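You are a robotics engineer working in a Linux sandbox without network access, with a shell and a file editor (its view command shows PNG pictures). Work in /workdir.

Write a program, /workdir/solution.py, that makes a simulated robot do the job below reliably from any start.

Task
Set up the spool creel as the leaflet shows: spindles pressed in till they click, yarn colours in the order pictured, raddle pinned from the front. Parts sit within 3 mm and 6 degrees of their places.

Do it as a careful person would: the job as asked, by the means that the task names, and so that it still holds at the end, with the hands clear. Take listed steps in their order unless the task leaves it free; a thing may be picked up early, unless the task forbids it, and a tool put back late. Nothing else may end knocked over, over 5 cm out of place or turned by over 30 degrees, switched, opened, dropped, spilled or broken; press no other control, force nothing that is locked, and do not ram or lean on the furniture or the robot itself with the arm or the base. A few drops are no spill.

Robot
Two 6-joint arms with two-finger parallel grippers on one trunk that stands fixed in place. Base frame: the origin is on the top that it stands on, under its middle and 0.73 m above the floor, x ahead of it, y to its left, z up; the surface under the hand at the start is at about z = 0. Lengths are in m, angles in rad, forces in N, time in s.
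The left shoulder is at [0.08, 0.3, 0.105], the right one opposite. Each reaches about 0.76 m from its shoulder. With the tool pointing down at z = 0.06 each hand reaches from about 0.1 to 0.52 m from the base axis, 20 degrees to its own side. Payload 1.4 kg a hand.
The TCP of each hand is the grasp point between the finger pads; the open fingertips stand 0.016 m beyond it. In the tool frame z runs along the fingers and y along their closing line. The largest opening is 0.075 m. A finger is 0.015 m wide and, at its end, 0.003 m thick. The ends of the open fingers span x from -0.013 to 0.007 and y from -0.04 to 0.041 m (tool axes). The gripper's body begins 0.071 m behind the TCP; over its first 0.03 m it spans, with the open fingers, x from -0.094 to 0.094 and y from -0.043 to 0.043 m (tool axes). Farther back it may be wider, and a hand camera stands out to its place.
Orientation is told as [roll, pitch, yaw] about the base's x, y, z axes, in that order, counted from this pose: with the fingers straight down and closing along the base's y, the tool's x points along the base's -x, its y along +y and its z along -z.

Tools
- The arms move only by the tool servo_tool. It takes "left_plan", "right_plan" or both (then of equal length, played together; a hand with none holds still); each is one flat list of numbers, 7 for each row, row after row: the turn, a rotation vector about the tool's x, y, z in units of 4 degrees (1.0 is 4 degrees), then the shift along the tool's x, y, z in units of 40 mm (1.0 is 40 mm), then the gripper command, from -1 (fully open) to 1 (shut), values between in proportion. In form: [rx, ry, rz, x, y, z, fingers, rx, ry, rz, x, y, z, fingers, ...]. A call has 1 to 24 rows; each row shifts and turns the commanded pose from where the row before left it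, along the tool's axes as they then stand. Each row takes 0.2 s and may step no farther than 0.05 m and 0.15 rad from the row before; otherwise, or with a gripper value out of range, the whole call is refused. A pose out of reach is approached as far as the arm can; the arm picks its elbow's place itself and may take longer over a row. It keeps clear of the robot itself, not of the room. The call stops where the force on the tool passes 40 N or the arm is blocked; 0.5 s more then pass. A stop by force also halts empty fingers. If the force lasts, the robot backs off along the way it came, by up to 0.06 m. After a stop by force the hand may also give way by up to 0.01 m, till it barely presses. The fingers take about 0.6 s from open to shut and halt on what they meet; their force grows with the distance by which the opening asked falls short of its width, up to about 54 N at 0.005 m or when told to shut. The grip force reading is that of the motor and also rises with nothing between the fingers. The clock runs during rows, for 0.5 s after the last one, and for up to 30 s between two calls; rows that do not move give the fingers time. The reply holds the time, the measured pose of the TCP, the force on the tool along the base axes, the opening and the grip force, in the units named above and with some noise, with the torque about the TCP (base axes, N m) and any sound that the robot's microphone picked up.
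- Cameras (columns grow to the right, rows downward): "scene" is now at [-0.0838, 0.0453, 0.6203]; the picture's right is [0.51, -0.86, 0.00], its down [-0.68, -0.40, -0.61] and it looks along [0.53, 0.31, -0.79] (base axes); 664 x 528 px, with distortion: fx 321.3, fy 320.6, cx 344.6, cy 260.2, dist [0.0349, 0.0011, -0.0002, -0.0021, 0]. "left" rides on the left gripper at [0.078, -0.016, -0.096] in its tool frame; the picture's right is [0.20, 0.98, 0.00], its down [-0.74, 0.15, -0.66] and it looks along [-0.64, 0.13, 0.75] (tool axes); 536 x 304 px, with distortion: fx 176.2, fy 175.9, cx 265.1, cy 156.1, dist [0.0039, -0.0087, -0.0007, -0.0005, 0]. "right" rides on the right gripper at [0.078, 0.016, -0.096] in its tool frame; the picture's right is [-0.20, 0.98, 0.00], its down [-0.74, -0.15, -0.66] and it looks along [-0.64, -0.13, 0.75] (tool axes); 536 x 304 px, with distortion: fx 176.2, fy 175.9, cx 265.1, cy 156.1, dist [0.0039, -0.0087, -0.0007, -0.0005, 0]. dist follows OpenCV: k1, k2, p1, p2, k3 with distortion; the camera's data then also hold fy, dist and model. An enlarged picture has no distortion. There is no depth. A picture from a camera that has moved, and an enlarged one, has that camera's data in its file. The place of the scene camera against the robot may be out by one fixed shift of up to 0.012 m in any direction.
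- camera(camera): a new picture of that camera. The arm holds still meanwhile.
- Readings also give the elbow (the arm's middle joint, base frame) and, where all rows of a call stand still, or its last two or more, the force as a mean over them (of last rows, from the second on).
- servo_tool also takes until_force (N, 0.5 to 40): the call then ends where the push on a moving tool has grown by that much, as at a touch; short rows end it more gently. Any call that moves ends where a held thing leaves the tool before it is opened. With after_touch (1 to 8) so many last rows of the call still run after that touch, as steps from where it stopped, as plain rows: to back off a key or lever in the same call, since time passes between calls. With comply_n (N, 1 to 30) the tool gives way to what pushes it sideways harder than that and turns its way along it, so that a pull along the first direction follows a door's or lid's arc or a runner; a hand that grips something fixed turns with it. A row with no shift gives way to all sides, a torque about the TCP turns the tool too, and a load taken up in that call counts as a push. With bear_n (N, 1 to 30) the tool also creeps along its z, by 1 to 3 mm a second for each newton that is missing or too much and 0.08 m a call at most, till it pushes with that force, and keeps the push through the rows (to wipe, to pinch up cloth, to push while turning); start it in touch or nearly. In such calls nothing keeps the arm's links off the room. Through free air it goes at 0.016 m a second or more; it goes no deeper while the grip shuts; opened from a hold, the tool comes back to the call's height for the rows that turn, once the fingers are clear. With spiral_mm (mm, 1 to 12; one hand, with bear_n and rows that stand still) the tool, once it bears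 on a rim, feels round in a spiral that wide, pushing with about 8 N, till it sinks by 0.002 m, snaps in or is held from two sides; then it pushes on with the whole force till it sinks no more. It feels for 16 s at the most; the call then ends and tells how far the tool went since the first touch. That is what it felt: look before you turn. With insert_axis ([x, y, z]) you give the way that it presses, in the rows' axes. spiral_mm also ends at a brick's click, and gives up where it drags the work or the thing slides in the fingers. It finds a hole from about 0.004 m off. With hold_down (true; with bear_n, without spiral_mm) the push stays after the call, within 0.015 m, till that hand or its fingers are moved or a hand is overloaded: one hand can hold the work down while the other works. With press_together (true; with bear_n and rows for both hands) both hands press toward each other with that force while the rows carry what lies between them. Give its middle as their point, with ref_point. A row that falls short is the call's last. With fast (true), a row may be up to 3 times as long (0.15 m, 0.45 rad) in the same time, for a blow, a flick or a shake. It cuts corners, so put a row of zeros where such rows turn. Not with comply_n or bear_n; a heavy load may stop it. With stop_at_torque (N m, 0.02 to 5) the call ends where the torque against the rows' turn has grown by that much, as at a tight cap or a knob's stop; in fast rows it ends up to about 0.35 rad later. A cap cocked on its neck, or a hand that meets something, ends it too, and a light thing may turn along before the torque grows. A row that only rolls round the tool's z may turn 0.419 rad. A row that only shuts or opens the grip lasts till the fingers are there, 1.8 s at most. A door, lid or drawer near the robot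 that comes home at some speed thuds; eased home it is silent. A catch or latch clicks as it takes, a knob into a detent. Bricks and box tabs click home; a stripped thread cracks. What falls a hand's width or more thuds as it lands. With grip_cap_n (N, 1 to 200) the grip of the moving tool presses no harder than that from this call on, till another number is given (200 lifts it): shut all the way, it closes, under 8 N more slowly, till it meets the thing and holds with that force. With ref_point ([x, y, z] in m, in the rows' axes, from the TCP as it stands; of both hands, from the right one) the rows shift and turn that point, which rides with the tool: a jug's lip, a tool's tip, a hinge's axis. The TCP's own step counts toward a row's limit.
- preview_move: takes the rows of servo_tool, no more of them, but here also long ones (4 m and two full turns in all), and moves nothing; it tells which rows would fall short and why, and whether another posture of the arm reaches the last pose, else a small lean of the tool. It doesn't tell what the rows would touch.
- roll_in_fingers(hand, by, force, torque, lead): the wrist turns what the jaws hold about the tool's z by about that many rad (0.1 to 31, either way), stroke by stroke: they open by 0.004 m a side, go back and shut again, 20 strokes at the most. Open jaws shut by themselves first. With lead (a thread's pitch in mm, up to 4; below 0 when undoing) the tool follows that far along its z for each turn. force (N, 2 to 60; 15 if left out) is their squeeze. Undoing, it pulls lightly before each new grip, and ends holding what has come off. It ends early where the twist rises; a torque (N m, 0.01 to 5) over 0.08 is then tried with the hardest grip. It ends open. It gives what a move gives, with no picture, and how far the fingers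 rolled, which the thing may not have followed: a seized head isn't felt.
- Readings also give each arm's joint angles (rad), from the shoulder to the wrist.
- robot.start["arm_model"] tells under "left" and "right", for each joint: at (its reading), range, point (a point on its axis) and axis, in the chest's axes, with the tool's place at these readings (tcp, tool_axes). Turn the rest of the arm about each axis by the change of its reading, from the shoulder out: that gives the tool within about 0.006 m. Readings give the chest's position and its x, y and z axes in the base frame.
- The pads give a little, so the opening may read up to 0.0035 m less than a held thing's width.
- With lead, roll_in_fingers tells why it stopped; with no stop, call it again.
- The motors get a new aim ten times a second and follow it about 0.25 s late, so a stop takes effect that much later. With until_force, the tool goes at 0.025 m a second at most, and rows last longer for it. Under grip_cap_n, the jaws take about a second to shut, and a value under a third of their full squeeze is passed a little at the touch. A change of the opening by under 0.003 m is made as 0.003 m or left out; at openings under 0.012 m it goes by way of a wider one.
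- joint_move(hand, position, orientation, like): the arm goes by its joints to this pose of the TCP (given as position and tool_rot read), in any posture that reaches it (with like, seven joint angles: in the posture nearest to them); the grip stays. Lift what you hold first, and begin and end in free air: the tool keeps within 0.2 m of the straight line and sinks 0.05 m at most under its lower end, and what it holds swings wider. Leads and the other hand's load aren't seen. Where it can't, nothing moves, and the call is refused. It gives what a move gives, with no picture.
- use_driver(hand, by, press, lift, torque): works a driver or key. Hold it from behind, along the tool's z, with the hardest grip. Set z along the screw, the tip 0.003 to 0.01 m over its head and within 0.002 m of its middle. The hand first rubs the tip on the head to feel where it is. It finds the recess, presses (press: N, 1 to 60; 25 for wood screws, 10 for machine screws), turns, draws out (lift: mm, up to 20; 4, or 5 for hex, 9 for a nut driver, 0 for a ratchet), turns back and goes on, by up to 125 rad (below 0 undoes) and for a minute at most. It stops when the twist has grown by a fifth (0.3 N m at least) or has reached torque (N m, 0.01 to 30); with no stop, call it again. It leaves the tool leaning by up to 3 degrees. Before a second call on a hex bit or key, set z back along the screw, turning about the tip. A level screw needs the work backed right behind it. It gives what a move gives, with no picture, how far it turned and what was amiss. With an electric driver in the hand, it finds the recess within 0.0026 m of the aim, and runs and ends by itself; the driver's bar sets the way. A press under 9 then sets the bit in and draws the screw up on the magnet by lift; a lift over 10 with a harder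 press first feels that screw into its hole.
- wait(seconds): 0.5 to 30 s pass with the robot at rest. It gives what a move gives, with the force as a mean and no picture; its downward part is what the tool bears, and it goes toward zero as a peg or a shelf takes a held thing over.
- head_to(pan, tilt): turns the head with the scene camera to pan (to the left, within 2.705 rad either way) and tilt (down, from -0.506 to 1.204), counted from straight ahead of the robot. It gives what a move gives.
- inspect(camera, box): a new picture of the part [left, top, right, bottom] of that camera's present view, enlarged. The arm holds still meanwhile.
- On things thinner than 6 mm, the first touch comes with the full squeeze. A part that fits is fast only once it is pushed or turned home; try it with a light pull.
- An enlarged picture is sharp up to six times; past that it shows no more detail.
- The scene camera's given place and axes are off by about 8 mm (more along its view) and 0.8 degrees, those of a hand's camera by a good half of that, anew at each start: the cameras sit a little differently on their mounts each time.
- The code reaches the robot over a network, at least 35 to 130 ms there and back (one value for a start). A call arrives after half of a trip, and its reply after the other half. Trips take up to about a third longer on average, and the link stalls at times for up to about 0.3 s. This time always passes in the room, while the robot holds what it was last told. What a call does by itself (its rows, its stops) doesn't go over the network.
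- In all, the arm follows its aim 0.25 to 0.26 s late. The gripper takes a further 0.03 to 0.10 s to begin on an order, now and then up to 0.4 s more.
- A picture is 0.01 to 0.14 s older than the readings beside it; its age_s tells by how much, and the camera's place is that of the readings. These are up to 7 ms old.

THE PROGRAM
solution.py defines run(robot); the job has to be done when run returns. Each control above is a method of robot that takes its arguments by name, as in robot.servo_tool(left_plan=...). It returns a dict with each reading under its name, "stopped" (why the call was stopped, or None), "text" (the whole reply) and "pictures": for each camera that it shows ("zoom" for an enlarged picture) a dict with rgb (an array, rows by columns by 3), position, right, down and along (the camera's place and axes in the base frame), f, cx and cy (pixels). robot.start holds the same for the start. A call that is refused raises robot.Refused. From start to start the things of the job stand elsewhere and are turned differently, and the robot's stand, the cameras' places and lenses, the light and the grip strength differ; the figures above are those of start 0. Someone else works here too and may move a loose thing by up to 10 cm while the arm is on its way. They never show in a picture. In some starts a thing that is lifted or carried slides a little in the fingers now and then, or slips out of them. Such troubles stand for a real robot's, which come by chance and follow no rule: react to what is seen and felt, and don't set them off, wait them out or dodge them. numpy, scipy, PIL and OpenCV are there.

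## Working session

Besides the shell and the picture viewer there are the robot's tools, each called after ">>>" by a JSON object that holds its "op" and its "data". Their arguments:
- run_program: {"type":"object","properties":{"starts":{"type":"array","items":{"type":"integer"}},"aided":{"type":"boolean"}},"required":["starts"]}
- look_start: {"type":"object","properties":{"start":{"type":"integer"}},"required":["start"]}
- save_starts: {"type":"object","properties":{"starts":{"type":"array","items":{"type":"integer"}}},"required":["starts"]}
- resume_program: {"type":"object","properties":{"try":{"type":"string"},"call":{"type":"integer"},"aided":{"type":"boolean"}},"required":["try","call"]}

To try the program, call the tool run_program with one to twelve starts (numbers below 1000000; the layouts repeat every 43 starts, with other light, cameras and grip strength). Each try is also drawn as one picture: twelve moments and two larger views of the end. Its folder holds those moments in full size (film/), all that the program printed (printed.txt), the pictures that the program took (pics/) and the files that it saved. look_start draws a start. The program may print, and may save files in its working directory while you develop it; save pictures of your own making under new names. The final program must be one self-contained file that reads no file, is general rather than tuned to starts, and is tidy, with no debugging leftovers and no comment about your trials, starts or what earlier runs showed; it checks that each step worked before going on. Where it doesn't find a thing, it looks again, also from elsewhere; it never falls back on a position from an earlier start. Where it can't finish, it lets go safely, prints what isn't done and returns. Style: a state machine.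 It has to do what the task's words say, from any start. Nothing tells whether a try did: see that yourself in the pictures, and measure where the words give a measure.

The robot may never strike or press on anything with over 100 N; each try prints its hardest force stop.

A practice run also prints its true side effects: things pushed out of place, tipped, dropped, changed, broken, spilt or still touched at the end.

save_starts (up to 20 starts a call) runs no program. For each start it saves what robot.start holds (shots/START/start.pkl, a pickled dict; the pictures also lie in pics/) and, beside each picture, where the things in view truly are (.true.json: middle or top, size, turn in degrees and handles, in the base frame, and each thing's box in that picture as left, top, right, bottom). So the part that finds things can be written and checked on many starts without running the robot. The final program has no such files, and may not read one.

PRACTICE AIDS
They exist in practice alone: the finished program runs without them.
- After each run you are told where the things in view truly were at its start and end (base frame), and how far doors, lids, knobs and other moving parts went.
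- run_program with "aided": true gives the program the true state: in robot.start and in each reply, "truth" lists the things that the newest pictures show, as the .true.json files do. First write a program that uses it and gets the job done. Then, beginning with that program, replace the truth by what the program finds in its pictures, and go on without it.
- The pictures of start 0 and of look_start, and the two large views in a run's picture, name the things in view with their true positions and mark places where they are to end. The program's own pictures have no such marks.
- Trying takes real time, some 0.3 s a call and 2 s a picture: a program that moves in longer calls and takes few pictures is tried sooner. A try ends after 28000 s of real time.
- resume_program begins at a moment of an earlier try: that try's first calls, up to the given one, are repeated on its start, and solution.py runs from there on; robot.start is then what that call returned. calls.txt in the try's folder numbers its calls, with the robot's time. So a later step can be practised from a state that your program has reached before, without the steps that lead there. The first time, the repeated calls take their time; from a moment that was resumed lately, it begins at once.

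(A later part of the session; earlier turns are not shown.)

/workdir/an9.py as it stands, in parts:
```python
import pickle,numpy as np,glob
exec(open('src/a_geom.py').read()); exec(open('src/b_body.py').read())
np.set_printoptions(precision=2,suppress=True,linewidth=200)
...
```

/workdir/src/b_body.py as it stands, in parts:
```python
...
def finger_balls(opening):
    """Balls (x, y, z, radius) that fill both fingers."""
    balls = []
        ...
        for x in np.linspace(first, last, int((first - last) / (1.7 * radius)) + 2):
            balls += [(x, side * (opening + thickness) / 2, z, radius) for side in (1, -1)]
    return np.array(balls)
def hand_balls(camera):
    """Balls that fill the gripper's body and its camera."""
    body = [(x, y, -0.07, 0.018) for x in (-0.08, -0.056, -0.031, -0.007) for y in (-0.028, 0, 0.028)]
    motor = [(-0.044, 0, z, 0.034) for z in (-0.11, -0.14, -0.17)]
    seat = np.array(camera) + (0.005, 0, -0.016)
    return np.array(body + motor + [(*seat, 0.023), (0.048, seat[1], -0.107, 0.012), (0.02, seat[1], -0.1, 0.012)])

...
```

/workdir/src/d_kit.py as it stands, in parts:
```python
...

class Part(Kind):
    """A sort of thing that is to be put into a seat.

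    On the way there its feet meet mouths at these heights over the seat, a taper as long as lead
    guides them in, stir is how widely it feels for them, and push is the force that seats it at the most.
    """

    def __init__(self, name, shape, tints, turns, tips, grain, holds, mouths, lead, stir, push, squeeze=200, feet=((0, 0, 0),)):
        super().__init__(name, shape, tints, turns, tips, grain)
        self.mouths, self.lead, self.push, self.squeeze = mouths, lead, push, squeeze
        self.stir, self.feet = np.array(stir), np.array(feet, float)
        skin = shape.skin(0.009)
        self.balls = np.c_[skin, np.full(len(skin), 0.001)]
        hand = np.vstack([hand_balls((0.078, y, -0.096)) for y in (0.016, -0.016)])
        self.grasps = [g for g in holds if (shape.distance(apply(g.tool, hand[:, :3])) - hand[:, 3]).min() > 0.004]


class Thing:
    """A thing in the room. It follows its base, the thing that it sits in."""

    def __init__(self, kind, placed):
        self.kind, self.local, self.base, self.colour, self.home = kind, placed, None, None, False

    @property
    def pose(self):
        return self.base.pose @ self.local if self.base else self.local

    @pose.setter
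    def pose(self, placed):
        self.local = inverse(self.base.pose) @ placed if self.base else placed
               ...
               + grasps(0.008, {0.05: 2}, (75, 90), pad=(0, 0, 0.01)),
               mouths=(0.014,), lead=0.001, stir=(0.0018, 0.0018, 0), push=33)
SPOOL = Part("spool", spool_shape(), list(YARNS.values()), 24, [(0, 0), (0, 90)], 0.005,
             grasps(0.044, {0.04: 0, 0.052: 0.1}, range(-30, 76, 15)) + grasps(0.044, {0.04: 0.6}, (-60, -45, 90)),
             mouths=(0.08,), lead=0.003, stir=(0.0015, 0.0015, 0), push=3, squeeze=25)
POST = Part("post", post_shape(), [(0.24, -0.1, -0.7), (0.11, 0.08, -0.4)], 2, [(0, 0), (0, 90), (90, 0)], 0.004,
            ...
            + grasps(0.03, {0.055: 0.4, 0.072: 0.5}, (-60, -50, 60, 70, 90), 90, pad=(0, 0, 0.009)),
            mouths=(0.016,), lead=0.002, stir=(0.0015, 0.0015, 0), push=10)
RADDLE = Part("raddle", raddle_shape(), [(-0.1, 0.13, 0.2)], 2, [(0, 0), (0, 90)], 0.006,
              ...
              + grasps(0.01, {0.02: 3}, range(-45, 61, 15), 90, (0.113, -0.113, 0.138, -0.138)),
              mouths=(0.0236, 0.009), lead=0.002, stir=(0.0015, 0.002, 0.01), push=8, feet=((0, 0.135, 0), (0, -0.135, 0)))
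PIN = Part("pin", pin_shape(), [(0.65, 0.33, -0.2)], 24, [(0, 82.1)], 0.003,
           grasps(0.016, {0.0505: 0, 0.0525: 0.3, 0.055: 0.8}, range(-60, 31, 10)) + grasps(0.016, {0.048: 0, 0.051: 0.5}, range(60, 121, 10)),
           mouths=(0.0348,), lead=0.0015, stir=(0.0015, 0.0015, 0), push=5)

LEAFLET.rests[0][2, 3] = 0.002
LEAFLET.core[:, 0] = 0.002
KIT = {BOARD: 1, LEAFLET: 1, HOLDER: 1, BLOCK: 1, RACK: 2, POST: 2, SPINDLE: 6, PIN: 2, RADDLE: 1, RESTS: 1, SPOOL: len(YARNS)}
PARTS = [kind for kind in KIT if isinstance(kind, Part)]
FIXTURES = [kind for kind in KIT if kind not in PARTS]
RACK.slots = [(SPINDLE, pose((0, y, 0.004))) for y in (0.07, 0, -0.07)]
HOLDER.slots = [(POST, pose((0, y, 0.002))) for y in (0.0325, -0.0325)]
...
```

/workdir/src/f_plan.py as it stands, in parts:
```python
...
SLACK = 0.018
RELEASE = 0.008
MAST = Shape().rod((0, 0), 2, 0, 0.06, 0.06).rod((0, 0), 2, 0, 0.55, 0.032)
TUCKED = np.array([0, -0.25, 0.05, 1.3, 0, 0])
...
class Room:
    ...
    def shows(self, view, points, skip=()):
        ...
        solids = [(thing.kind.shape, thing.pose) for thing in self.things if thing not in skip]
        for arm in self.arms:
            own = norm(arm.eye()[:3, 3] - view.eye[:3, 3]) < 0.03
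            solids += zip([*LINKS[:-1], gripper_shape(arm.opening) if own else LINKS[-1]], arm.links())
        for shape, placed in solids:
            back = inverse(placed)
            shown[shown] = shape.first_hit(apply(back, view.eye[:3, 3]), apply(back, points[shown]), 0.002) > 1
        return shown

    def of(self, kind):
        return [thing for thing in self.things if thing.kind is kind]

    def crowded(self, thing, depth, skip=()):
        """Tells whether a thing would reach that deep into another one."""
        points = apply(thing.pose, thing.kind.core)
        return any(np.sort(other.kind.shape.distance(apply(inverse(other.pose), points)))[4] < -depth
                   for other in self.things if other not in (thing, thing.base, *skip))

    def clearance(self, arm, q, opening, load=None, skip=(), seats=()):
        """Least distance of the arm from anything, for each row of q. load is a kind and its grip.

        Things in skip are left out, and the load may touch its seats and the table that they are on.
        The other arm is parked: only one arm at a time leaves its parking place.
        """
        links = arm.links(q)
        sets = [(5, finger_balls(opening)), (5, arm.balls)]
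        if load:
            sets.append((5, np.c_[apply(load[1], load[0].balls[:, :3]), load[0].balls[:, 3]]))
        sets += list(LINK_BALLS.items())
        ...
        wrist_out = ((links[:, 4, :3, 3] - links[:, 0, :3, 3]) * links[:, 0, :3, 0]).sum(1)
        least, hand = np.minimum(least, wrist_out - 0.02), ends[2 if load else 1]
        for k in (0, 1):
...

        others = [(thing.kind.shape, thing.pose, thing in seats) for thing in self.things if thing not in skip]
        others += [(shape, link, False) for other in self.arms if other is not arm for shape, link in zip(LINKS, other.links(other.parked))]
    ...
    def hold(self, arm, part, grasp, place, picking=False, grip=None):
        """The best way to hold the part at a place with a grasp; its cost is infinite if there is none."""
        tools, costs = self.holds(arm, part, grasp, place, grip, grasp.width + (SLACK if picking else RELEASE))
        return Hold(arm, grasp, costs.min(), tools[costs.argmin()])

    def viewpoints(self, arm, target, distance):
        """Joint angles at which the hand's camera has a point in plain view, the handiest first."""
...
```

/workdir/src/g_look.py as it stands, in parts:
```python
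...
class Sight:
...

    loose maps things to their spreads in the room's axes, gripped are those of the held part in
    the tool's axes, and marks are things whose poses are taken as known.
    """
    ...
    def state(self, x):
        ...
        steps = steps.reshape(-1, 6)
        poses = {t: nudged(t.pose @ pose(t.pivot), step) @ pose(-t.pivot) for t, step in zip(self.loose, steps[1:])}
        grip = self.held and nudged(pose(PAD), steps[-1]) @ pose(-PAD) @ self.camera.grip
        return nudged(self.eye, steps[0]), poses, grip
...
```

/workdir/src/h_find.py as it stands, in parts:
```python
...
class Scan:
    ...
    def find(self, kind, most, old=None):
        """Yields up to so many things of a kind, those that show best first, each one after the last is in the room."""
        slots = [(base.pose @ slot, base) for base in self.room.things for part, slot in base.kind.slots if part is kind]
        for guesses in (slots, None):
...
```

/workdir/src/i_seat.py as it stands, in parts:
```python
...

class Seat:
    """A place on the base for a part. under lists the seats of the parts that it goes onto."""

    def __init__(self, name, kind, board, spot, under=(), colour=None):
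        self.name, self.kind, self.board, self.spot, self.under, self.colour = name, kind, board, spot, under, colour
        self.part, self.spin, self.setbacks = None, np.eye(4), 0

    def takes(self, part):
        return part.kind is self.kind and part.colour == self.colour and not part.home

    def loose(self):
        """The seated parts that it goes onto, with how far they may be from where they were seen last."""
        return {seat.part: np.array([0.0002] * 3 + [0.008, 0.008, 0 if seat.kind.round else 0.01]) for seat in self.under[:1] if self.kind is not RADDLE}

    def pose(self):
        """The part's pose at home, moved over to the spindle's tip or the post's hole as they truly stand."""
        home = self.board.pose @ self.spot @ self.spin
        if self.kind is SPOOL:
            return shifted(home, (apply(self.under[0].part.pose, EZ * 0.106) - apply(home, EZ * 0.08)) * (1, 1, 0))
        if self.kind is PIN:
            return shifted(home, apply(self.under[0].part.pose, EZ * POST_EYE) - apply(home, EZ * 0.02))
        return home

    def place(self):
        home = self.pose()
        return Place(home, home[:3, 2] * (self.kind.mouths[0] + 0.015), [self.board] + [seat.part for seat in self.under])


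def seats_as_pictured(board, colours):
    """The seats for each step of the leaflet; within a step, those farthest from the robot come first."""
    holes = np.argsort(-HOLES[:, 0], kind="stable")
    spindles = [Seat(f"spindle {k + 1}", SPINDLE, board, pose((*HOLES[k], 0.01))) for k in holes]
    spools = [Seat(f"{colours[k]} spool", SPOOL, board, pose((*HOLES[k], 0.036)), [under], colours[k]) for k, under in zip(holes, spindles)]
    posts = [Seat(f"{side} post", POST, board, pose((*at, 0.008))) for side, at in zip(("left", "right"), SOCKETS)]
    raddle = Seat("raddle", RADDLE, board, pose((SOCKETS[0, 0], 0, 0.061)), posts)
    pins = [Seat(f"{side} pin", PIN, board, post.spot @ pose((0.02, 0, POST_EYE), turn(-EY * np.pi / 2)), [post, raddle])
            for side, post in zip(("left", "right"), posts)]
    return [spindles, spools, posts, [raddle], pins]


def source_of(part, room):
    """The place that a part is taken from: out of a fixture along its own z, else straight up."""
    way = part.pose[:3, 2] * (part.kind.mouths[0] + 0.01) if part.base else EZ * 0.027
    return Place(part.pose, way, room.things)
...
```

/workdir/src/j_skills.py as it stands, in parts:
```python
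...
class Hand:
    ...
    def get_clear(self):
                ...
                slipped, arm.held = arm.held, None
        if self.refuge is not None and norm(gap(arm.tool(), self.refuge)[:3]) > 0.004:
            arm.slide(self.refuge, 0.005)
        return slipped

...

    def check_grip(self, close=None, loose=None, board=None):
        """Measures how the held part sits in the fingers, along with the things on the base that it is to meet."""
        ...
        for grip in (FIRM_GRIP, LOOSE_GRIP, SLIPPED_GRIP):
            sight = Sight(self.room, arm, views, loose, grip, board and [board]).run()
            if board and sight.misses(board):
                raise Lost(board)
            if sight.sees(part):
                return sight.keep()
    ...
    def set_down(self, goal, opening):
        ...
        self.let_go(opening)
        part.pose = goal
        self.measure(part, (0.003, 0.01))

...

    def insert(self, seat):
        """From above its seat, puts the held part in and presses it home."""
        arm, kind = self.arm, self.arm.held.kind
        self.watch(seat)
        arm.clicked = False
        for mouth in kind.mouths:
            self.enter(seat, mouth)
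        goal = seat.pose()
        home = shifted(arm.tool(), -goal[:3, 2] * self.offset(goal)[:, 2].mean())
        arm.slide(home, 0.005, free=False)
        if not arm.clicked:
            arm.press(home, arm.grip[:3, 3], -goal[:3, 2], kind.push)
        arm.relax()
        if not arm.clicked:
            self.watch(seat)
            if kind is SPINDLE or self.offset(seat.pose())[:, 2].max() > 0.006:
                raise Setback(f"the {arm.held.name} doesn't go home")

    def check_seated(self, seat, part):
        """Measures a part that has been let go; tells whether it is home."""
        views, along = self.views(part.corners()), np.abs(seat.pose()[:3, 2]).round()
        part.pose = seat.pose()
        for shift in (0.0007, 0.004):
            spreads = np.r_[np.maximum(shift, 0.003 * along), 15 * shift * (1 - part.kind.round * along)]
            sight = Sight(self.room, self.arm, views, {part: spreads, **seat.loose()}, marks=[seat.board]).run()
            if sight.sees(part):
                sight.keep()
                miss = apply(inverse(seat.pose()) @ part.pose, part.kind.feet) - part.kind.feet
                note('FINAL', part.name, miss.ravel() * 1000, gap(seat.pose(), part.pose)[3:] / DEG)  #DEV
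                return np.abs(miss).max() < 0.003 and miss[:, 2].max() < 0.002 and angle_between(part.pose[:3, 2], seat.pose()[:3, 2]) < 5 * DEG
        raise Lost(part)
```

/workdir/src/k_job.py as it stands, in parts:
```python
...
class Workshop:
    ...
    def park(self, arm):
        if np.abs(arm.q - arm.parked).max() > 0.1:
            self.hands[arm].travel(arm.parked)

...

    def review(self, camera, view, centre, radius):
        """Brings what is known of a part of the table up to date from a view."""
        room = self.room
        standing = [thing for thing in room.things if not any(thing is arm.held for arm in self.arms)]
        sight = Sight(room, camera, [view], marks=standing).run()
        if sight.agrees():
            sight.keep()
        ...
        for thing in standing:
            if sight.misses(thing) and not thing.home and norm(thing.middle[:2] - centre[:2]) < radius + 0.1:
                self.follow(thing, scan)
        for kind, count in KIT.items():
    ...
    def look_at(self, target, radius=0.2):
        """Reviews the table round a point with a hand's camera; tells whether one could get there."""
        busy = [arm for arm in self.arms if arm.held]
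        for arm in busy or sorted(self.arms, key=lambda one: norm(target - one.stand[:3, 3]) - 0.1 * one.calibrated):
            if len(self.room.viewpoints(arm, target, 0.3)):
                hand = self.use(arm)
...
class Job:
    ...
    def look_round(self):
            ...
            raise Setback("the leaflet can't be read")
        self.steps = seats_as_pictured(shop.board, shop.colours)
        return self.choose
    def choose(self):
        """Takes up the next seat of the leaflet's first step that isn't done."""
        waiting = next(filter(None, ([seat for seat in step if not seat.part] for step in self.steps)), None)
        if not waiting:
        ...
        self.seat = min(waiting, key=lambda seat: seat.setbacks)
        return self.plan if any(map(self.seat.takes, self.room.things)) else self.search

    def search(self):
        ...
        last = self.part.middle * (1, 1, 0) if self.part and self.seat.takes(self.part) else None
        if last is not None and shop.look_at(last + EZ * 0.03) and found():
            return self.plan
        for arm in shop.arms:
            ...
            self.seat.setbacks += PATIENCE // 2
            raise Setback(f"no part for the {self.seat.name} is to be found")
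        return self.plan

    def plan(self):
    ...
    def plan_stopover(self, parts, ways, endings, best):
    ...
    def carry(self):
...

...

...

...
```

```bash
cd /workdir && cat > t_self6.py <<'E'
__name__='x'; exec(open('/workdir/t_self.py').read().replace('044_*','04[45]_*'))
from scipy.optimize import minimize
hb=hand_balls((0.078,-0.016,-0.096)); fb=finger_balls(0.075)
fr=free[np.random.default_rng(0).permutation(len(free))[:7000]]
Q=np.vstack([H,fr]); y=np.r_[np.ones(len(H)),np.zeros(len(fr))]; L=link_poses(Q)
Rel=[L[:,5]]+[np.linalg.inv(L[:,j])@L[:,5] for j in (0,1)]
fb=fb[(fb[:,2]>0.01)|(np.abs(fb[:,2]+0.026)<1e-4)|(fb[:,2]<-0.045)]
def pts(b,j): return b[:,:3]@Rel[j][:,:3,:3].transpose(0,2,1)+Rel[j][:,None,:3,3]
def box(P,c,h): d=np.abs(P-c)-h; return norm(np.maximum(d,0),-1)+np.minimum(d.max(-1),0)
names='bx bhx bhy bz sx sz sr ur cx cy cz cr mf mb mm tx thx thy tz pr px'.split()
x0=np.array([0,38,100,67, 18,107,44,38, 83.7,-15.6,-109,22.7, 8,12,0, -60,60,80,80,35,-60.])
def model(x,parts=False):
    p=dict(zip(names,x/1000)); B=np.vstack([fb+[0,0,0,p['mf']],hb[:12]+[0,0,0,p['mb']],hb[12:15]+[0,0,0,p['mm']],[[p['cx'],p['cy'],p['cz'],p['cr']]],hb[16:]])
    P0=pts(B,0)
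    d=[box(P0,(p['bx'],0,0),(p['bhx'],p['bhy'],p['bz'])),box(pts(B,1),(p['sx'],0,p['sz']),(0,0,0))-p['sr'],box(pts(B,2),(0,0,.14),(0,0,.12))-p['ur'],
       box(P0,(p['tx'],-.3,0),(p['thx'],p['thy'],p['tz'])),box(P0,(p['px'],-.3,0),(0,0,.6))-p['pr']]
    d=np.array([(e-B[:,3]).min(1) for e in d])*1000
    return d if parts else d.min(0)
def loss(x): d=model(x); return np.mean(np.minimum(np.logaddexp(0,np.where(y>0,d,-d)/3),8+0.1*np.abs(d))*np.where(y>0,3,1))+1e-5*((x-x0)**2).sum()
r=minimize(loss,x0,method='L-BFGS-B',options=dict(maxiter=30,eps=0.05)); print(r.fun,dict(zip(names,r.x.round(1).tolist())))
d=model(r.x); D=model(r.x,True); print('hit',np.percentile(d[y>0],[5,50,90,95,99,100]).round(1),'free',np.percentile(d[y==0],[0,1,5,25]).round(1))
for j in range(5): a=(y>0)&(D.argmin(0)==j); print(j,a.sum(),np.percentile(d[a],[50,90,99,100]).round() if a.any() else '')
for i in np.argsort(-d[:len(H)])[:10]: print(H[i],D[:,i].round(),'tcp',(L[i,5,:3,3]*1000+(60,300,0)).round(),'wrist',(L[i,4,:3,3]*1000+(60,300,0)).round())
E
time python3 t_self6.py
```

```text
0.4625554969395564 {'bx': -0.8, 'bhx': 36.6, 'bhy': 107.8, 'bz': 58.2, 'sx': 15.4, 'sz': 105.2, 'sr': 52.8, 'ur': 42.6, 'cx': 84.1, 'cy': -17.1, 'cz': -108.8, 'cr': 18.1, 'mf': 7.2, 'mb': 10.4, 'mm': -2.9, 'tx': -71.1, 'thx': 49.3, 'thy': 69.8, 'tz': 64.8, 'pr': 31.1, 'px': -67.6}
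hit [-17.2  -7.9  -0.6   1.6   6.1  21.7] free [-54.1 -13.9  -5.3   3.9]
0 510 [-8. -1.  6. 14.]
1 1442 [-8. -1.  5. 17.]
2 364 [-6.  0.  9. 22.]
3 50 [-13.  -1.  14.  20.]
4 67 [-18.  -1.  12.  14.]
[ 1.07 -1.32  0.46  1.46 -0.69  0.51] [136.  64.  22. 208. 187.] tcp [155. 289. 241.] wrist [ 32. 248. 354.]
[-1.71  0.    0.65  1.38 -0.76  1.01] [50. 23. 22. 20. 28.] tcp [-45. 180.  82.] wrist [ 30.  83. 202.]
[-1.74  0.01  0.73  1.4  -0.52 -1.53] [29. 17. 24. 35. 40.] tcp [-82. 185.  84.] wrist [ 24.  98. 186.]
[-0.05 -1.15  0.69  1.36 -0.68  0.04] [ 99.  39.  16. 159. 151.] tcp [119. 194. 187.] wrist [ 79. 299. 317.]
[-1.68  0.09  0.68  1.17  0.86 -0.08] [42. 31. 14. 26. 15.] tcp [166. 134.  84.] wrist [ 35.  67. 171.]
[-1.74 -0.05  0.56  1.42  0.41 -0.36] [14. 54. 20. 18. 22.] tcp [ 90. 165.  98.] wrist [ 21.  80. 231.]
[-1.81 -0.13  0.49  1.44 -0.32  0.12] [33. 59. 21. 51. 14.] tcp [-19. 174. 119.] wrist [  8.  86. 264.]
[-1.62  0.22  0.67  1.41  0.63 -1.13] [13. 43. 47. 39. 25.] tcp [120. 185.  50.] wrist [ 48.  70. 156.]
[-0.27 -1.25  0.73  1.35 -0.4  -0.18] [ 76.  12.  23. 149. 162.] tcp [110. 212. 166.] wrist [ 63. 299. 306.]
[ 1.46 -0.95  1.17  0.87  0.97  0.47] [ 30.  13.  12. 217. 241.] tcp [-77. 409. 112.] wrist [ 70. 392. 198.]
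real	2m29.186s
user	2m25.140s
sys	0m6.513s
```

```bash
cd /workdir && cp -r src src_bak2 && cat runs/04[23]_*/out.txt | grep " pic " | grep -oE "base [0-9.]+/[0-9]+" | awk '{split($2,a,"/"); if(a[2]>=40){b=int(a[1]*20)/20; h[b]++}} END{for(k in h) print k,h[k]}' | sort -n | tr '\n' ';'; echo; grep -h "FINAL" runs/04[23]_*/out.txt | cut -d' ' -f3- | grep -E "raddle|pin" | head -50
```

```text
0.15 14;0.25 6;0.3 12;0.35 19;0.4 15;0.45 9;0.5 15;0.55 27;0.6 36;0.65 57;0.7 111;0.75 155;0.8 165;0.85 175;0.9 252;0.95 362;1 13;
FINAL spindle [ 0.69  0.1  -0.64] [ 0.12 -0.17  0.  ]
FINAL spindle [ 0.63  0.04 -0.66] [ 0.02 -0.25  0.  ]
FINAL spindle [ 0.65  0.13 -0.39] [-0.04 -0.18 -0.  ]
FINAL spindle [ 0.63  0.06 -0.54] [ 0.12 -0.22  0.  ]
FINAL spindle [ 0.61 -0.04 -0.03] [ 0.25 -0.04 -0.  ]
FINAL spindle [ 0.66  0.3  -0.73] [-0.1 -0.2  0. ]
FINAL spindle [ 0.34 -0.05 -0.03] [ 0.06 -0.07 -0.  ]
FINAL spindle [ 0.31 -0.08 -0.15] [ 0.09 -0.1  -0.  ]
FINAL spindle [0.33 0.15 0.19] [ 0.09 -0.1  -0.  ]
FINAL spindle [ 0.38 -0.14  0.01] [ 0.09 -0.09  0.  ]
FINAL spindle [ 0.32 -0.05  0.11] [ 0.1  -0.08  0.  ]
FINAL spindle [ 0.26 -0.02  0.13] [ 0.08 -0.07 -0.  ]
FINAL raddle [ 2.01 -0.02  2.21  0.73 -0.01  0.69] [ 0.31 -1.07 -0.28]
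FINAL raddle [1.15 0.04 1.09 0.3  0.04 0.52] [ 0.12 -0.55 -0.18]
FINAL pin [-0.43  0.17  3.14] [-0.   -0.47 -0.2 ]
FINAL spindle [ 0.3   0.09 -0.16] [ 0.05 -0.12 -0.  ]
FINAL spindle [ 0.36  0.05 -0.15] [ 0.03 -0.15 -0.  ]
FINAL spindle [ 0.37  0.05 -0.05] [-0.03 -0.1   0.  ]
FINAL spindle [ 0.27 -0.04  0.1 ] [ 0.08 -0.09  0.  ]
FINAL spindle [0.25 0.2  0.01] [ 0.09 -0.09 -0.  ]
FINAL spindle [0.24 0.19 0.11] [-0.05 -0.12  0.  ]
FINAL raddle [0.75 0.13 2.62 0.17 0.13 2.54] [ 0.02  0.07 -0.12]
FINAL raddle [ 0.51  0.16  2.1  -0.2   0.16  1.89] [ 0.05  0.18 -0.15]
FINAL raddle [-0.18 -0.06  1.73 -0.46 -0.06  0.83] [ 0.19  0.3  -0.06]
FINAL pin [-0.25  0.08  5.04] [ 0.   -0.36 -0.72]
FINAL pin [-0.   -0.73  1.83] [ 0.    0.02 -0.06]
FINAL spindle [ 0.31  0.06 -0.  ] [ 0.14 -0.08 -0.  ]
FINAL spindle [0.39 0.03 0.04] [ 0.06 -0.14  0.  ]
FINAL spindle [0.32 0.08 0.03] [ 0.16 -0.12 -0.  ]
FINAL spindle [ 0.26 -0.04 -0.05] [ 0.19 -0.07 -0.  ]
FINAL spindle [ 0.33  0.03 -0.06] [ 0.02 -0.11  0.  ]
FINAL spindle [0.31 0.04 0.15] [ 0.05 -0.13  0.  ]
FINAL spindle [ 0.36  0.03 -0.05] [ 0.07 -0.07 -0.  ]
FINAL spindle [0.26 0.01 0.05] [ 0.11 -0.06 -0.  ]
FINAL spindle [ 0.34  0.24 -0.14] [ 0.07 -0.11 -0.  ]
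FINAL spindle [0.29 0.08 0.01] [ 0.06 -0.08  0.  ]
FINAL spindle [ 0.4   0.12 -0.04] [ 0.06 -0.12 -0.  ]
FINAL spindle [0.33 0.04 0.01] [-0.02 -0.08  0.  ]
FINAL spindle [ 0.37 -0.23  0.1 ] [ 0.15  0.01 -0.  ]
FINAL spindle [0.29 0.11 0.21] [ 0.1 -0.1 -0. ]
FINAL spindle [0.25 0.2  0.29] [ 0.05 -0.08  0.  ]
FINAL raddle [ 0.39 -0.05  2.14  0.77 -0.05  2.49] [-0.07  0.03  0.08]
FINAL raddle [0.19 0.08 3.62 0.09 0.08 3.62] [ 0.   -0.14 -0.02]
FINAL raddle [0.72 0.26 1.96 0.12 0.26 1.77] [ 0.04  0.19 -0.13]
FINAL pin [ 0.14 -0.49  2.66] [ 0.   -0.67  0.22]
FINAL pin [0.2  0.49 3.95] [-0.   -0.37 -0.31]
FINAL pin [-0.    1.03  3.9 ] [ 0.   -0.24 -0.85]
FINAL spindle [ 0.48 -0.04 -0.34] [ 0.12 -0.11 -0.  ]
FINAL spindle [ 0.48  0.08 -0.29] [ 0.09 -0.14 -0.  ]
FINAL spindle [ 0.5   0.   -0.23] [-0.08 -0.16 -0.  ]
```

```bash
cd /workdir && cat > /tmp/e1.py <<'E'
import sys; sys.path.insert(0,'/workdir')
from ed import *
# ---- self-collision
sub('b_body.py',
'''    """Balls (x, y, z, radius) that fill both fingers."""''',
'''    """Balls (x, y, z, radius, margin) that fill both fingers. The margin counts against the guarded zones."""''',
'balls += [(x, side * (opening + thickness) / 2, z, radius) for side in (1, -1)]',
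'balls += [(x, side * (opening + thickness) / 2, z, radius, 0.007) for side in (1, -1)]',
'body = [(x, y, -0.07, 0.018) for','body = [(x, y, -0.07, 0.018, 0.01) for',
'motor = [(-0.044, 0, z, 0.034) for','motor = [(-0.044, 0, z, 0.034, -0.003) for',
'[(*seat, 0.023), (0.048, seat[1], -0.107, 0.012), (0.02, seat[1], -0.1, 0.012)])',
'''[(*seat, 0.023, -0.005), (0.048, seat[1], -0.107, 0.012, 0), (0.02, seat[1], -0.1, 0.012, 0)])


def guard_distance(points, links):
    """Distance of rows of points from the zones round an arm's foot, shoulder and upper arm that the robot bars hands from."""
    foot = np.abs(points) - (0.04, 0.11, 0.061)
    shoulder = points - (links[:, 0] @ (0.015, 0, 0.105, 1))[:, None, :3]
    upper = (points - links[:, 1, None, :3, 3]) @ links[:, 1, :3, :3]
    upper[..., 2] -= upper[..., 2].clip(0.02, 0.26)
    return np.minimum.reduce([norm(foot.clip(0), -1), norm(shoulder, -1) - 0.056, norm(upper, -1) - 0.046])''')
sub('f_plan.py',
'MAST = Shape().rod((0, 0), 2, 0, 0.06, 0.06).rod((0, 0), 2, 0, 0.55, 0.032)',
'MAST = Shape().box((-0.07, -0.08, 0), (0.05, 0.08, 0.075)).rod((-0.008, 0), 2, 0, 0.55, 0.042)',
'RELEASE = 0.008\n','',
'np.c_[apply(load[1], load[0].balls[:, :3]), load[0].balls[:, 3]]','np.c_[apply(load[1], load[0].balls[:, :3]), load[0].balls[:, 3:]]',
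'(SLACK if picking else RELEASE)','(SLACK if picking else part.kind.release)')
between('f_plan.py','        least, hand = np.minimum(least, wrist_out - 0.02)','        others = [(thing.kind.shape','''        least = np.minimum(least, wrist_out - 0.02)
        hand, read = np.vstack([balls for k, balls in sets if k == 5]), link_poses(q)
        guarded = hand[:, :3] @ read[:, 5, :3, :3].transpose(0, 2, 1) + read[:, 5, None, :3, 3]
        for other in self.arms:
            beside = guarded + arm.stand[:3, 3] - other.stand[:3, 3]
            if np.abs(beside[..., 1]).min() < 0.3:
                distances = guard_distance(beside, read if other is arm else link_poses(other.parked[None]))
                least = np.minimum(least, (distances - hand[:, 3:].sum(1)).min(1))

''')
sub('f_plan.py','''    def viewpoints(self, arm, target, distance):''','''    def hold_over(self, arm, part, grasp, place, grip=None):
        """The best way to put the part down at a place. A slim one may be let go just over it, to keep the fingers off the table."""
        for drop in (0, 0.007, 0.014) if part.kind in (PIN, SPINDLE) else (0,):
            hold = self.hold(arm, part, grasp, place._replace(pose=shifted(place.pose, EZ * drop)), True, grip)
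            if hold.cost < np.inf:
                break
        return hold._replace(cost=hold.cost + 60 * drop)

    def side_views(self, arm, thing):
        """Joint angles at which the hand's camera has a thing in view from its side, the nearest first."""
        q = self.viewpoints(arm, thing.middle, 0.2)
        slant = unit((arm.tool(q) @ arm.seat())[:, :3, 3] - thing.middle) @ thing.pose[:3, 2]
        q = q[(slant > -0.1) & (slant < 0.75)]
        return q[np.argsort(norm(q - arm.q, 1))]

    def viewpoints(self, arm, target, distance):''')
# ---- kit
between('d_kit.py','class Part(Kind):','class Thing:','''class Part(Kind):
    """A sort of thing that is to be put into a seat.

    On the way there its feet meet mouths at these heights over the seat, a taper as long as lead
    guides them in, stir is how widely it feels for them, and push is the force that seats it at the most.
    The fingers open by release to let go. A part that is let go short of its seat is taken the rest of
    the way by one of the pushes. It counts as home when it is measured no more than play over the seat.
    """

    def __init__(self, name, shape, tints, turns, tips, grain, holds, mouths, lead, stir, push, play,
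                 squeeze=200, feet=((0, 0, 0),), release=0.008, short=0.0, pushes=()):
        super().__init__(name, shape, tints, turns, tips, grain)
        self.mouths, self.lead, self.push, self.play, self.squeeze = mouths, lead, push, play, squeeze
        self.stir, self.feet = np.array(stir), np.array(feet, float)
        self.release, self.short, self.pushes = release, short, pushes
        skin = shape.skin(0.009)
        self.balls = np.c_[skin, np.tile((0.001, -0.008), (len(skin), 1))]
        hand = np.vstack([hand_balls((0.078, y, -0.096)) for y in (0.016, -0.016)])
        self.grasps = [g for g in holds if (shape.distance(apply(g.tool, hand[:, :3])) - hand[:, 3]).min() > 0.004]


''')
sub('d_kit.py',
'''        self.kind, self.local, self.base, self.colour, self.home = kind, placed, None, None, False
''','''        self.kind, self.local, self.base, self.colour, self.home = kind, placed, None, None, False
        self.slots = kind.slots
''',
'push=33)','push=33, play=0.002)','push=3, squeeze=25)','push=3, play=0.003, squeeze=25)','push=10)','push=10, play=0.003)',
'push=8, feet=','push=8, play=0.0045, feet=')
between('d_kit.py','PIN = Part(','LEAFLET.rests[0]','''PIN = Part("pin", pin_shape(), [(0.65, 0.33, -0.2)], 24, [(0, 82.1)], 0.003,
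           grasps(0.016, {0.0505: 0, 0.0525: 0.3, 0.055: 0.8}, range(-70, 31, 10))
           + grasps(0.016, {0.048: 0, 0.051: 0.5}, range(60, 121, 10))
           + grasps(0.016, {0.049: 0.8, 0.052: 1}, (-90, -80, 80, 90), pad=(0, 0, 0.012)),
           mouths=(0.0348,), lead=0.0015, stir=(0.0015, 0.0015, 0), push=0, play=0.0018, release=0.018, short=0.013,
           pushes=grasps(0, {0.051: 0}, (-10, 0, 10), pad=(0, 0, 0.016)) + grasps(0, {0.051: 0}, (70, 80, 90), pad=(0.007, 0, 0.01))
           + grasps(0, {0.0515: 0}, (-40, -50, -60), pad=(-0.0135, 0, 0.01))
           + grasps(0, {0.0535: 0.5}, (-75,), pad=(-0.0117, 0, 0.012)) + grasps(0, {0.0555: 1.5}, (-90,), pad=(-0.0095, 0, 0.0145)))

''')
sub('h_find.py','for part, slot in base.kind.slots if','for part, slot in base.slots if')
# ---- sight
sub('g_look.py','''        poses = {t: nudged(t.pose @ pose(t.pivot), step) @ pose(-t.pivot) for t, step in zip(self.loose, steps[1:])}
''','''        poses = {}
        for thing, step in zip(self.loose, steps[1:]):
            placed = poses[thing.base] @ thing.local if thing.base in poses else thing.pose
            poses[thing] = nudged(placed @ pose(thing.pivot), step) @ pose(-thing.pivot)
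''','''    loose maps things to their spreads in the room's axes, gripped are those of the held part in
    the tool's axes, and marks are things whose poses are taken as known.''','''    loose maps things, bases first, to their spreads in the room's axes, gripped are those of the held
    part in the tool's axes, and marks are things whose poses are taken as known.''')
# ---- seats
between('i_seat.py','class Seat:','    def loose(self):','''class Seat:
    """A place on the base for a part. under lists the seats of the parts that it goes onto."""

    def __init__(self, name, kind, room, spot, under=(), colour=None):
        self.name, self.kind, self.room, self.spot, self.under, self.colour = name, kind, room, spot, under, colour
        self.board, self.spin, self.setbacks = room.of(BOARD)[0], np.eye(4), 0

    @property
    def part(self):
        """The part that is in it, home or not, or None."""
        return next((part for part in self.room.of(self.kind)
                     if part.base is self.board and norm((part.local - self.spot)[:3, 3]) < 0.035), None)

    @property
    def done(self):
        return self.part is not None and self.part.home

    def takes(self, part):
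        if self.part:
            return part is self.part
        return part.kind is self.kind and part.colour == self.colour and part.base is not self.board

''')
between('i_seat.py','    def place(self):','def source_of','''    def place(self):
        """Where the part is let go."""
        home, kind = self.pose(), self.kind
        way = home[:3, 2] * (kind.mouths[0] + 0.015 - kind.short)
        return Place(home @ pose(EZ * kind.short), way, [self.board] + [seat.part for seat in self.under])


def seats_as_pictured(room, colours):
    """The seats for each step of the leaflet; within a step, those farthest from the robot come first."""
    holes = np.argsort(-HOLES[:, 0], kind="stable")
    spindles = [Seat(f"spindle {k + 1}", SPINDLE, room, pose((*HOLES[k], 0.01))) for k in holes]
    spools = [Seat(f"{colours[k]} spool", SPOOL, room, pose((*HOLES[k], 0.036)), [under], colours[k]) for k, under in zip(holes, spindles)]
    posts = [Seat(f"{side} post", POST, room, pose((*at, 0.008))) for side, at in zip(("left", "right"), SOCKETS)]
    raddle = Seat("raddle", RADDLE, room, pose((SOCKETS[0, 0], 0, 0.061)), posts)
    pins = [Seat(f"{side} pin", PIN, room, post.spot @ pose((0.02, 0, POST_EYE), turn(-EY * np.pi / 2)), [post, raddle])
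            for side, post in zip(("left", "right"), posts)]
    return [spindles, spools, posts, [raddle], pins]


''')
# ---- skills
sub('j_skills.py','''        if self.refuge is not None and norm(gap(arm.tool(), self.refuge)[:3]) > 0.004:
            arm.slide(self.refuge, 0.005)
''','''        refuge, self.refuge = self.refuge, None
        if refuge is not None and norm(gap(arm.tool(), refuge)[:3]) > 0.004:
            arm.slide(refuge, 0.005)
''','''            sight = Sight(self.room, arm, views, loose, grip, board and [board]).run()
            if board and sight.misses(board):
                raise Lost(board)
''','''            sight = self.sight_of(board, views, loose, grip) if board else Sight(self.room, arm, views, loose, grip).run()
''','''    def check_grip(self, close=None''','''    def sight_of(self, board, views, loose, grip=None):
        """Fits views of the base and of things on it. The base isn't fixed, so it is let slide where that fits better."""
        best = Sight(self.room, self.arm, views, loose, grip, [board]).run()
        for shift in (0.002, 0.01):
            if best.count.get(board, 0) >= 40 and best.support[board] < 0.65:
                slid = Sight(self.room, self.arm, views, {board: sliding(board, shift, 8 * shift), **loose}, grip, [board]).run()
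                best = slid if slid.support[board] > best.support[board] + 0.08 else best
        if best.misses(board):
            raise Lost(board)
        return best

    def check_grip(self, close=None''','''        part.pose = goal
        self.measure(part, (0.003, 0.01))''','''        part.pose = shifted(goal, -EZ * part.kind.shape.lowest(goal))
        self.measure(part, (0.003, 0.01))''')
between('j_skills.py','    def insert(self, seat):',None,'''    def insert(self, seat):
        """From above its seat, puts the held part in and presses it on to where it is let go."""
        arm, kind = self.arm, self.arm.held.kind
        self.watch(seat)
        arm.clicked = False
        for mouth in kind.mouths:
            self.enter(seat, mouth)
        goal = seat.place().pose
        end = shifted(arm.tool(), -goal[:3, 2] * self.offset(goal)[:, 2].mean())
        arm.slide(end, 0.005, free=False)
        if kind.push and not arm.clicked:
            arm.press(end, arm.grip[:3, 3], -goal[:3, 2], kind.push)
        arm.relax()
        if kind is SPINDLE and arm.clicked:
            return
        self.watch(seat)
        if kind is SPINDLE or self.offset(seat.place().pose)[:, 2].max() > 0.006:
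            raise Setback(f"the {arm.held.name} doesn't go home")

    def push_home(self, seat, tool, beyond):
        """Pushes a part that is part way in with the shut fingers; tool is their pose on it once it is home.

        What it sits in gives a little, so the fingers go somewhat beyond, and ease off slowly lest it spring back.
        """
        arm = self.arm
        for _ in range(2):
            arm.settle(seat.pose() @ pose(EZ * (seat.kind.short + 0.012)) @ tool, PAD, 0.001, calls=3)
            self.sight_of(seat.board, self.views(seat.part.corners()), seat.loose()).keep()
        home = seat.pose()
        for out, stride in ((-beyond, 0.003), (0.006, 0.0008)):
            arm.slide(home @ pose(EZ * out) @ tool, stride, free=False)
            note('   pushed', (inverse(home) @ arm.tool() @ inverse(tool))[:3, 3] * 1000, 'F', arm.force)  #DEV
        arm.slide(self.refuge)

    def check_seated(self, seat):
        """Measures the part that has been let go in a seat; returns whether it is home, or None if it doesn't show."""
        part, kind = seat.part, seat.kind
        part.pose = seat.pose()
        views, along = self.views(part.corners()), np.abs(seat.pose()[:3, 2]).round()
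        for shift in (0.0007, 0.004):
            spreads = np.r_[np.maximum(shift, (0.003 + 0.3 * kind.short) * along), 15 * shift * (1 - kind.round * along)]
            sight = self.sight_of(seat.board, views, {part: spreads, **seat.loose()})
            if sight.sees(part):
                sight.keep()
                miss = apply(inverse(seat.pose()) @ part.pose, kind.feet) - kind.feet
                note('FINAL', part.name, miss.ravel() * 1000, gap(seat.pose(), part.pose)[3:] / DEG)  #DEV
                upright = angle_between(part.pose[:3, 2], seat.pose()[:3, 2]) < 5 * DEG
                return upright and np.abs(miss[:, :2]).max() < 0.003 and miss[:, 2].max() < kind.play
        return None
''')
# ---- job
sub('k_job.py','''    def review(self, camera, view, centre, radius):
        """Brings what is known of a part of the table up to date from a view."""
        room = self.room
        standing = [thing for thing in room.things if not any(thing is arm.held for arm in self.arms)]
        sight = Sight(room, camera, [view], marks=standing).run()
''','''    def review(self, camera, view, centre, radius, doubted=None):
        """Brings what is known of a part of the table up to date from a view. doubted is a thing that may have moved."""
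        room = self.room
        standing = [thing for thing in room.things if not any(thing is arm.held for arm in self.arms)]
        sight = Sight(room, camera, [view], marks=[thing for thing in standing if not doubted or doubted not in (thing, thing.base)]).run()
''','''            if sight.misses(thing) and not thing.home and norm(thing.middle[:2] - centre[:2]) < radius + 0.1:
''','''            if thing is doubted or (sight.misses(thing) and not thing.home and norm(thing.middle[:2] - centre[:2]) < radius + 0.1):
''','''        for arm in self.arms:
            self.park(arm)
        self.review(self.head, self.head.mosaic(3), fixture.middle, 0.2)
        if fixture.pose is before and any(arm.calibrated for arm in self.arms):
            self.look_at(fixture.middle)
''','''        for arm in self.arms:
            self.park(arm)
            arm.covariance = arm.covariance + 0.02 * arm.first_covariance
        self.review(self.head, self.head.mosaic(3), fixture.middle, 0.2, fixture)
        if fixture.pose is before and any(arm.calibrated for arm in self.arms):
            self.look_at(fixture.middle)

    def examine(self, seat):
        """Looks at the part in a seat from its side; tells whether it is home."""
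        for arm in self.nearest_arms(seat.part.middle):
            if len(self.room.side_views(arm, seat.part)):
                hand = self.use(arm)
                for q in self.room.side_views(arm, seat.part)[:6:2]:
                    if self.room.way(arm, q, arm.opening):
                        hand.travel(q)
                        home = hand.check_seated(seat)
                        if home is not None:
                            return home
        raise Lost(seat.part)

    def nearest_arms(self, target):
        """The arms that are free to look at a point, the handiest first."""
        busy = [arm for arm in self.arms if arm.held]
        return busy or sorted(self.arms, key=lambda arm: norm(target - arm.stand[:3, 3]) - 0.1 * arm.calibrated + 0.15 * arm.is_parked)
''','''        busy = [arm for arm in self.arms if arm.held]
        for arm in busy or sorted(self.arms, key=lambda one: norm(target - one.stand[:3, 3]) - 0.1 * one.calibrated):
''','''        for arm in self.nearest_arms(target):
''','''        if np.abs(arm.q - arm.parked).max() > 0.1:
''','''        if not arm.is_parked:
''','0.4 * (norm(arm.q - arm.parked) < 0.1)','0.4 * arm.is_parked',
'seats_as_pictured(shop.board, shop.colours)','seats_as_pictured(self.room, shop.colours)',
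'[seat for seat in step if not seat.part]','[seat for seat in step if not seat.done]',
'''        return self.plan if any(map(self.seat.takes, self.room.things)) else self.search
''','''        self.seat.board.slots = [(self.seat.kind, self.seat.spot)] * bool(self.seat.setbacks)
        if self.seat.part:
            return self.examine
        return self.plan if any(map(self.seat.takes, self.room.things)) else self.search
''','''        if last is not None and shop.look_at(last + EZ * 0.03) and found():
            return self.plan''','''        if last is not None and shop.look_at(last + EZ * 0.03) and found():
            return self.choose''','''is to be found")
        return self.plan''','''is to be found")
        return self.choose''',
'cost + room.hold(hold.arm, part, hold.grasp, place).cost','cost + room.hold_over(hold.arm, part, hold.grasp, place).cost',
'self.room.hold(arm, self.part, grasp, place, grip=arm.grip), place)','self.room.hold_over(arm, self.part, grasp, place, arm.grip), place)',
'for seat in self.seats if not seat.part]','for seat in self.seats if not seat.done]',
'''        seat.spin = seat.spin @ pose(rot''','''        seat.board.slots = [(seat.kind, seat.spot)]
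        seat.spin = seat.spin @ pose(rot''',
'''        self.seat.board.slots = [(self.seat.kind, self.seat.spot)] * bool(self.seat.setbacks)
''','')
between('k_job.py','    def release(self):','    def set_down(self):','''    def release(self):
        """Lets go of the part in its seat and checks that it stays home."""
        seat, part = self.seat, self.part
        part.pose = seat.place().pose
        part.sit_in(seat.board)
        self.hand.let_go(self.hold.grasp.width + part.kind.release)
        if part.kind.short:
            return self.push
        part.home = bool(self.hand.check_seated(seat))
        return self.choose

    def push(self):
        """Pushes a part that is part way in its seat home with the fingertips."""
        seat, room = self.seat, self.room
        place = seat.place()._replace(pose=seat.pose())
        holds = [room.hold(arm, seat.part, push, place) for arm in room.arms for push in seat.kind.pushes]
        self.hold = min(holds, key=lambda hold: hold.cost + hold.grasp.cost + 0.4 * np.nan_to_num(norm(hold.arm.joints(hold.tool) - hold.arm.q)))
        if self.hold.cost == np.inf:
            raise Setback(f"the fingertips can't get at the {seat.name}")
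        note('PUSH', seat.name, self.hold.arm.name, describe(self.hold.grasp), 'cost %.1f' % self.hold.cost)  #DEV
        hand = self.shop.use(self.hold.arm)
        hand.travel(hand.arm.joints(shifted(self.hold.tool, place.way)), 0)
        hand.push_home(seat, inverse(place.pose) @ self.hold.tool, min(0.004 + 0.001 * seat.setbacks, 0.007))
        return self.examine

    def examine(self):
        """Checks from the side whether the part in the seat is home, and sees to it if it isn't."""
        seat = self.seat
        self.part = seat.part
        self.part.home = self.shop.examine(seat)
        if self.part.home:
            return self.choose
        seat.setbacks += 1
        return self.give_up if seat.setbacks > PATIENCE else self.push if seat.kind.short else self.plan

''')
sub('e_robot.py','''    @property
    def load(self):''','''    @property
    def is_parked(self):
        return np.abs(self.q - self.parked).max() < 0.1

    @property
    def load(self):''')
E
python3 /tmp/e1.py && sed -i 's/seats_as_pictured(job.shop.board,/seats_as_pictured(job.room,/; s/p.home=True; seat.part=p/p.home=True/; s/SLACK if picking else RELEASE/SLACK if picking else part.kind.release/' why.py && ./build.sh && time python3 sim.py 0 -a
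```

```text
0 18s sim791 The creel is set up. s1:l15/1.6 s3:l15/1.2 s5:l15/1.2 s2:l30/1.2 s4:l30/1.2 s6:l30/1.2 blue:l30/1.6 cream:l45/1.9 yellow:l30/1.6 orange:l30/1.5 green:l30/1.5 red:l30/1.6 Lpost:l15/1.6 Rpost:l30/1.8 raddle:l-0/2.7 Lpin:l80/4.1 Rpin:r90/4.5
real	0m19.402s
user	0m19.399s
sys	0m0.150s
```

```bash
cd /workdir && python3 - <<'E'
from ed import *
sub('k_job.py','''        part.pose = seat.place().pose
        part.sit_in(seat.board)
''','''        part.sit_in(seat.board)
''')
E
cat > exp12.py <<'E'
_seats=seats_as_pictured
def seats_as_pictured(b,c): return _seats(b,c)[2:]
if START%2: PIN.grasps=[g for g in PIN.grasps if 'tilt -' in describe(g)]
STOP=lambda job,state: job.setbacks>3
E
./build.sh exp12.py; sed -i 's/^LOG=\[\]/LOG=[]; PUSHES=[]/; s/^    if a\[0\]==.SETBACK.*/&\n    if a[0]=="PUSH": LOG.append("push:%s%s\/%s"%(a[2][0],a[3].split()[1],a[4][5:]))/' sim.py; for s in 40 1 12; do python3 sim.py $s -a; done
```

```text
40 21s sim407 The creel is set up. Lpost:l15/2.1 Rpost:l15/2.8 raddle:l-0/2.4 Lpin:r100/11.4via Lpin:l-80/5.3 push:l-75/1.9 Rpin:l100/11.8via Rpin:r-80/5.6 push:r-75/2.1
1 9s sim318 The creel is set up. Lpost:l-0/1.9 Rpost:l30/1.7 raddle:l-0/3.2 Lpin:l-70/5.3 push:l-60/1.5 Rpin:r100/6.3 push:r90/2.7
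12 9s sim312 The creel is set up. Lpost:l30/2.2 Rpost:l15/1.8 raddle:l-0/2.8 Lpin:l-70/5.3 push:l-60/1.5 Rpin:r100/6.3 push:r90/2.7
```

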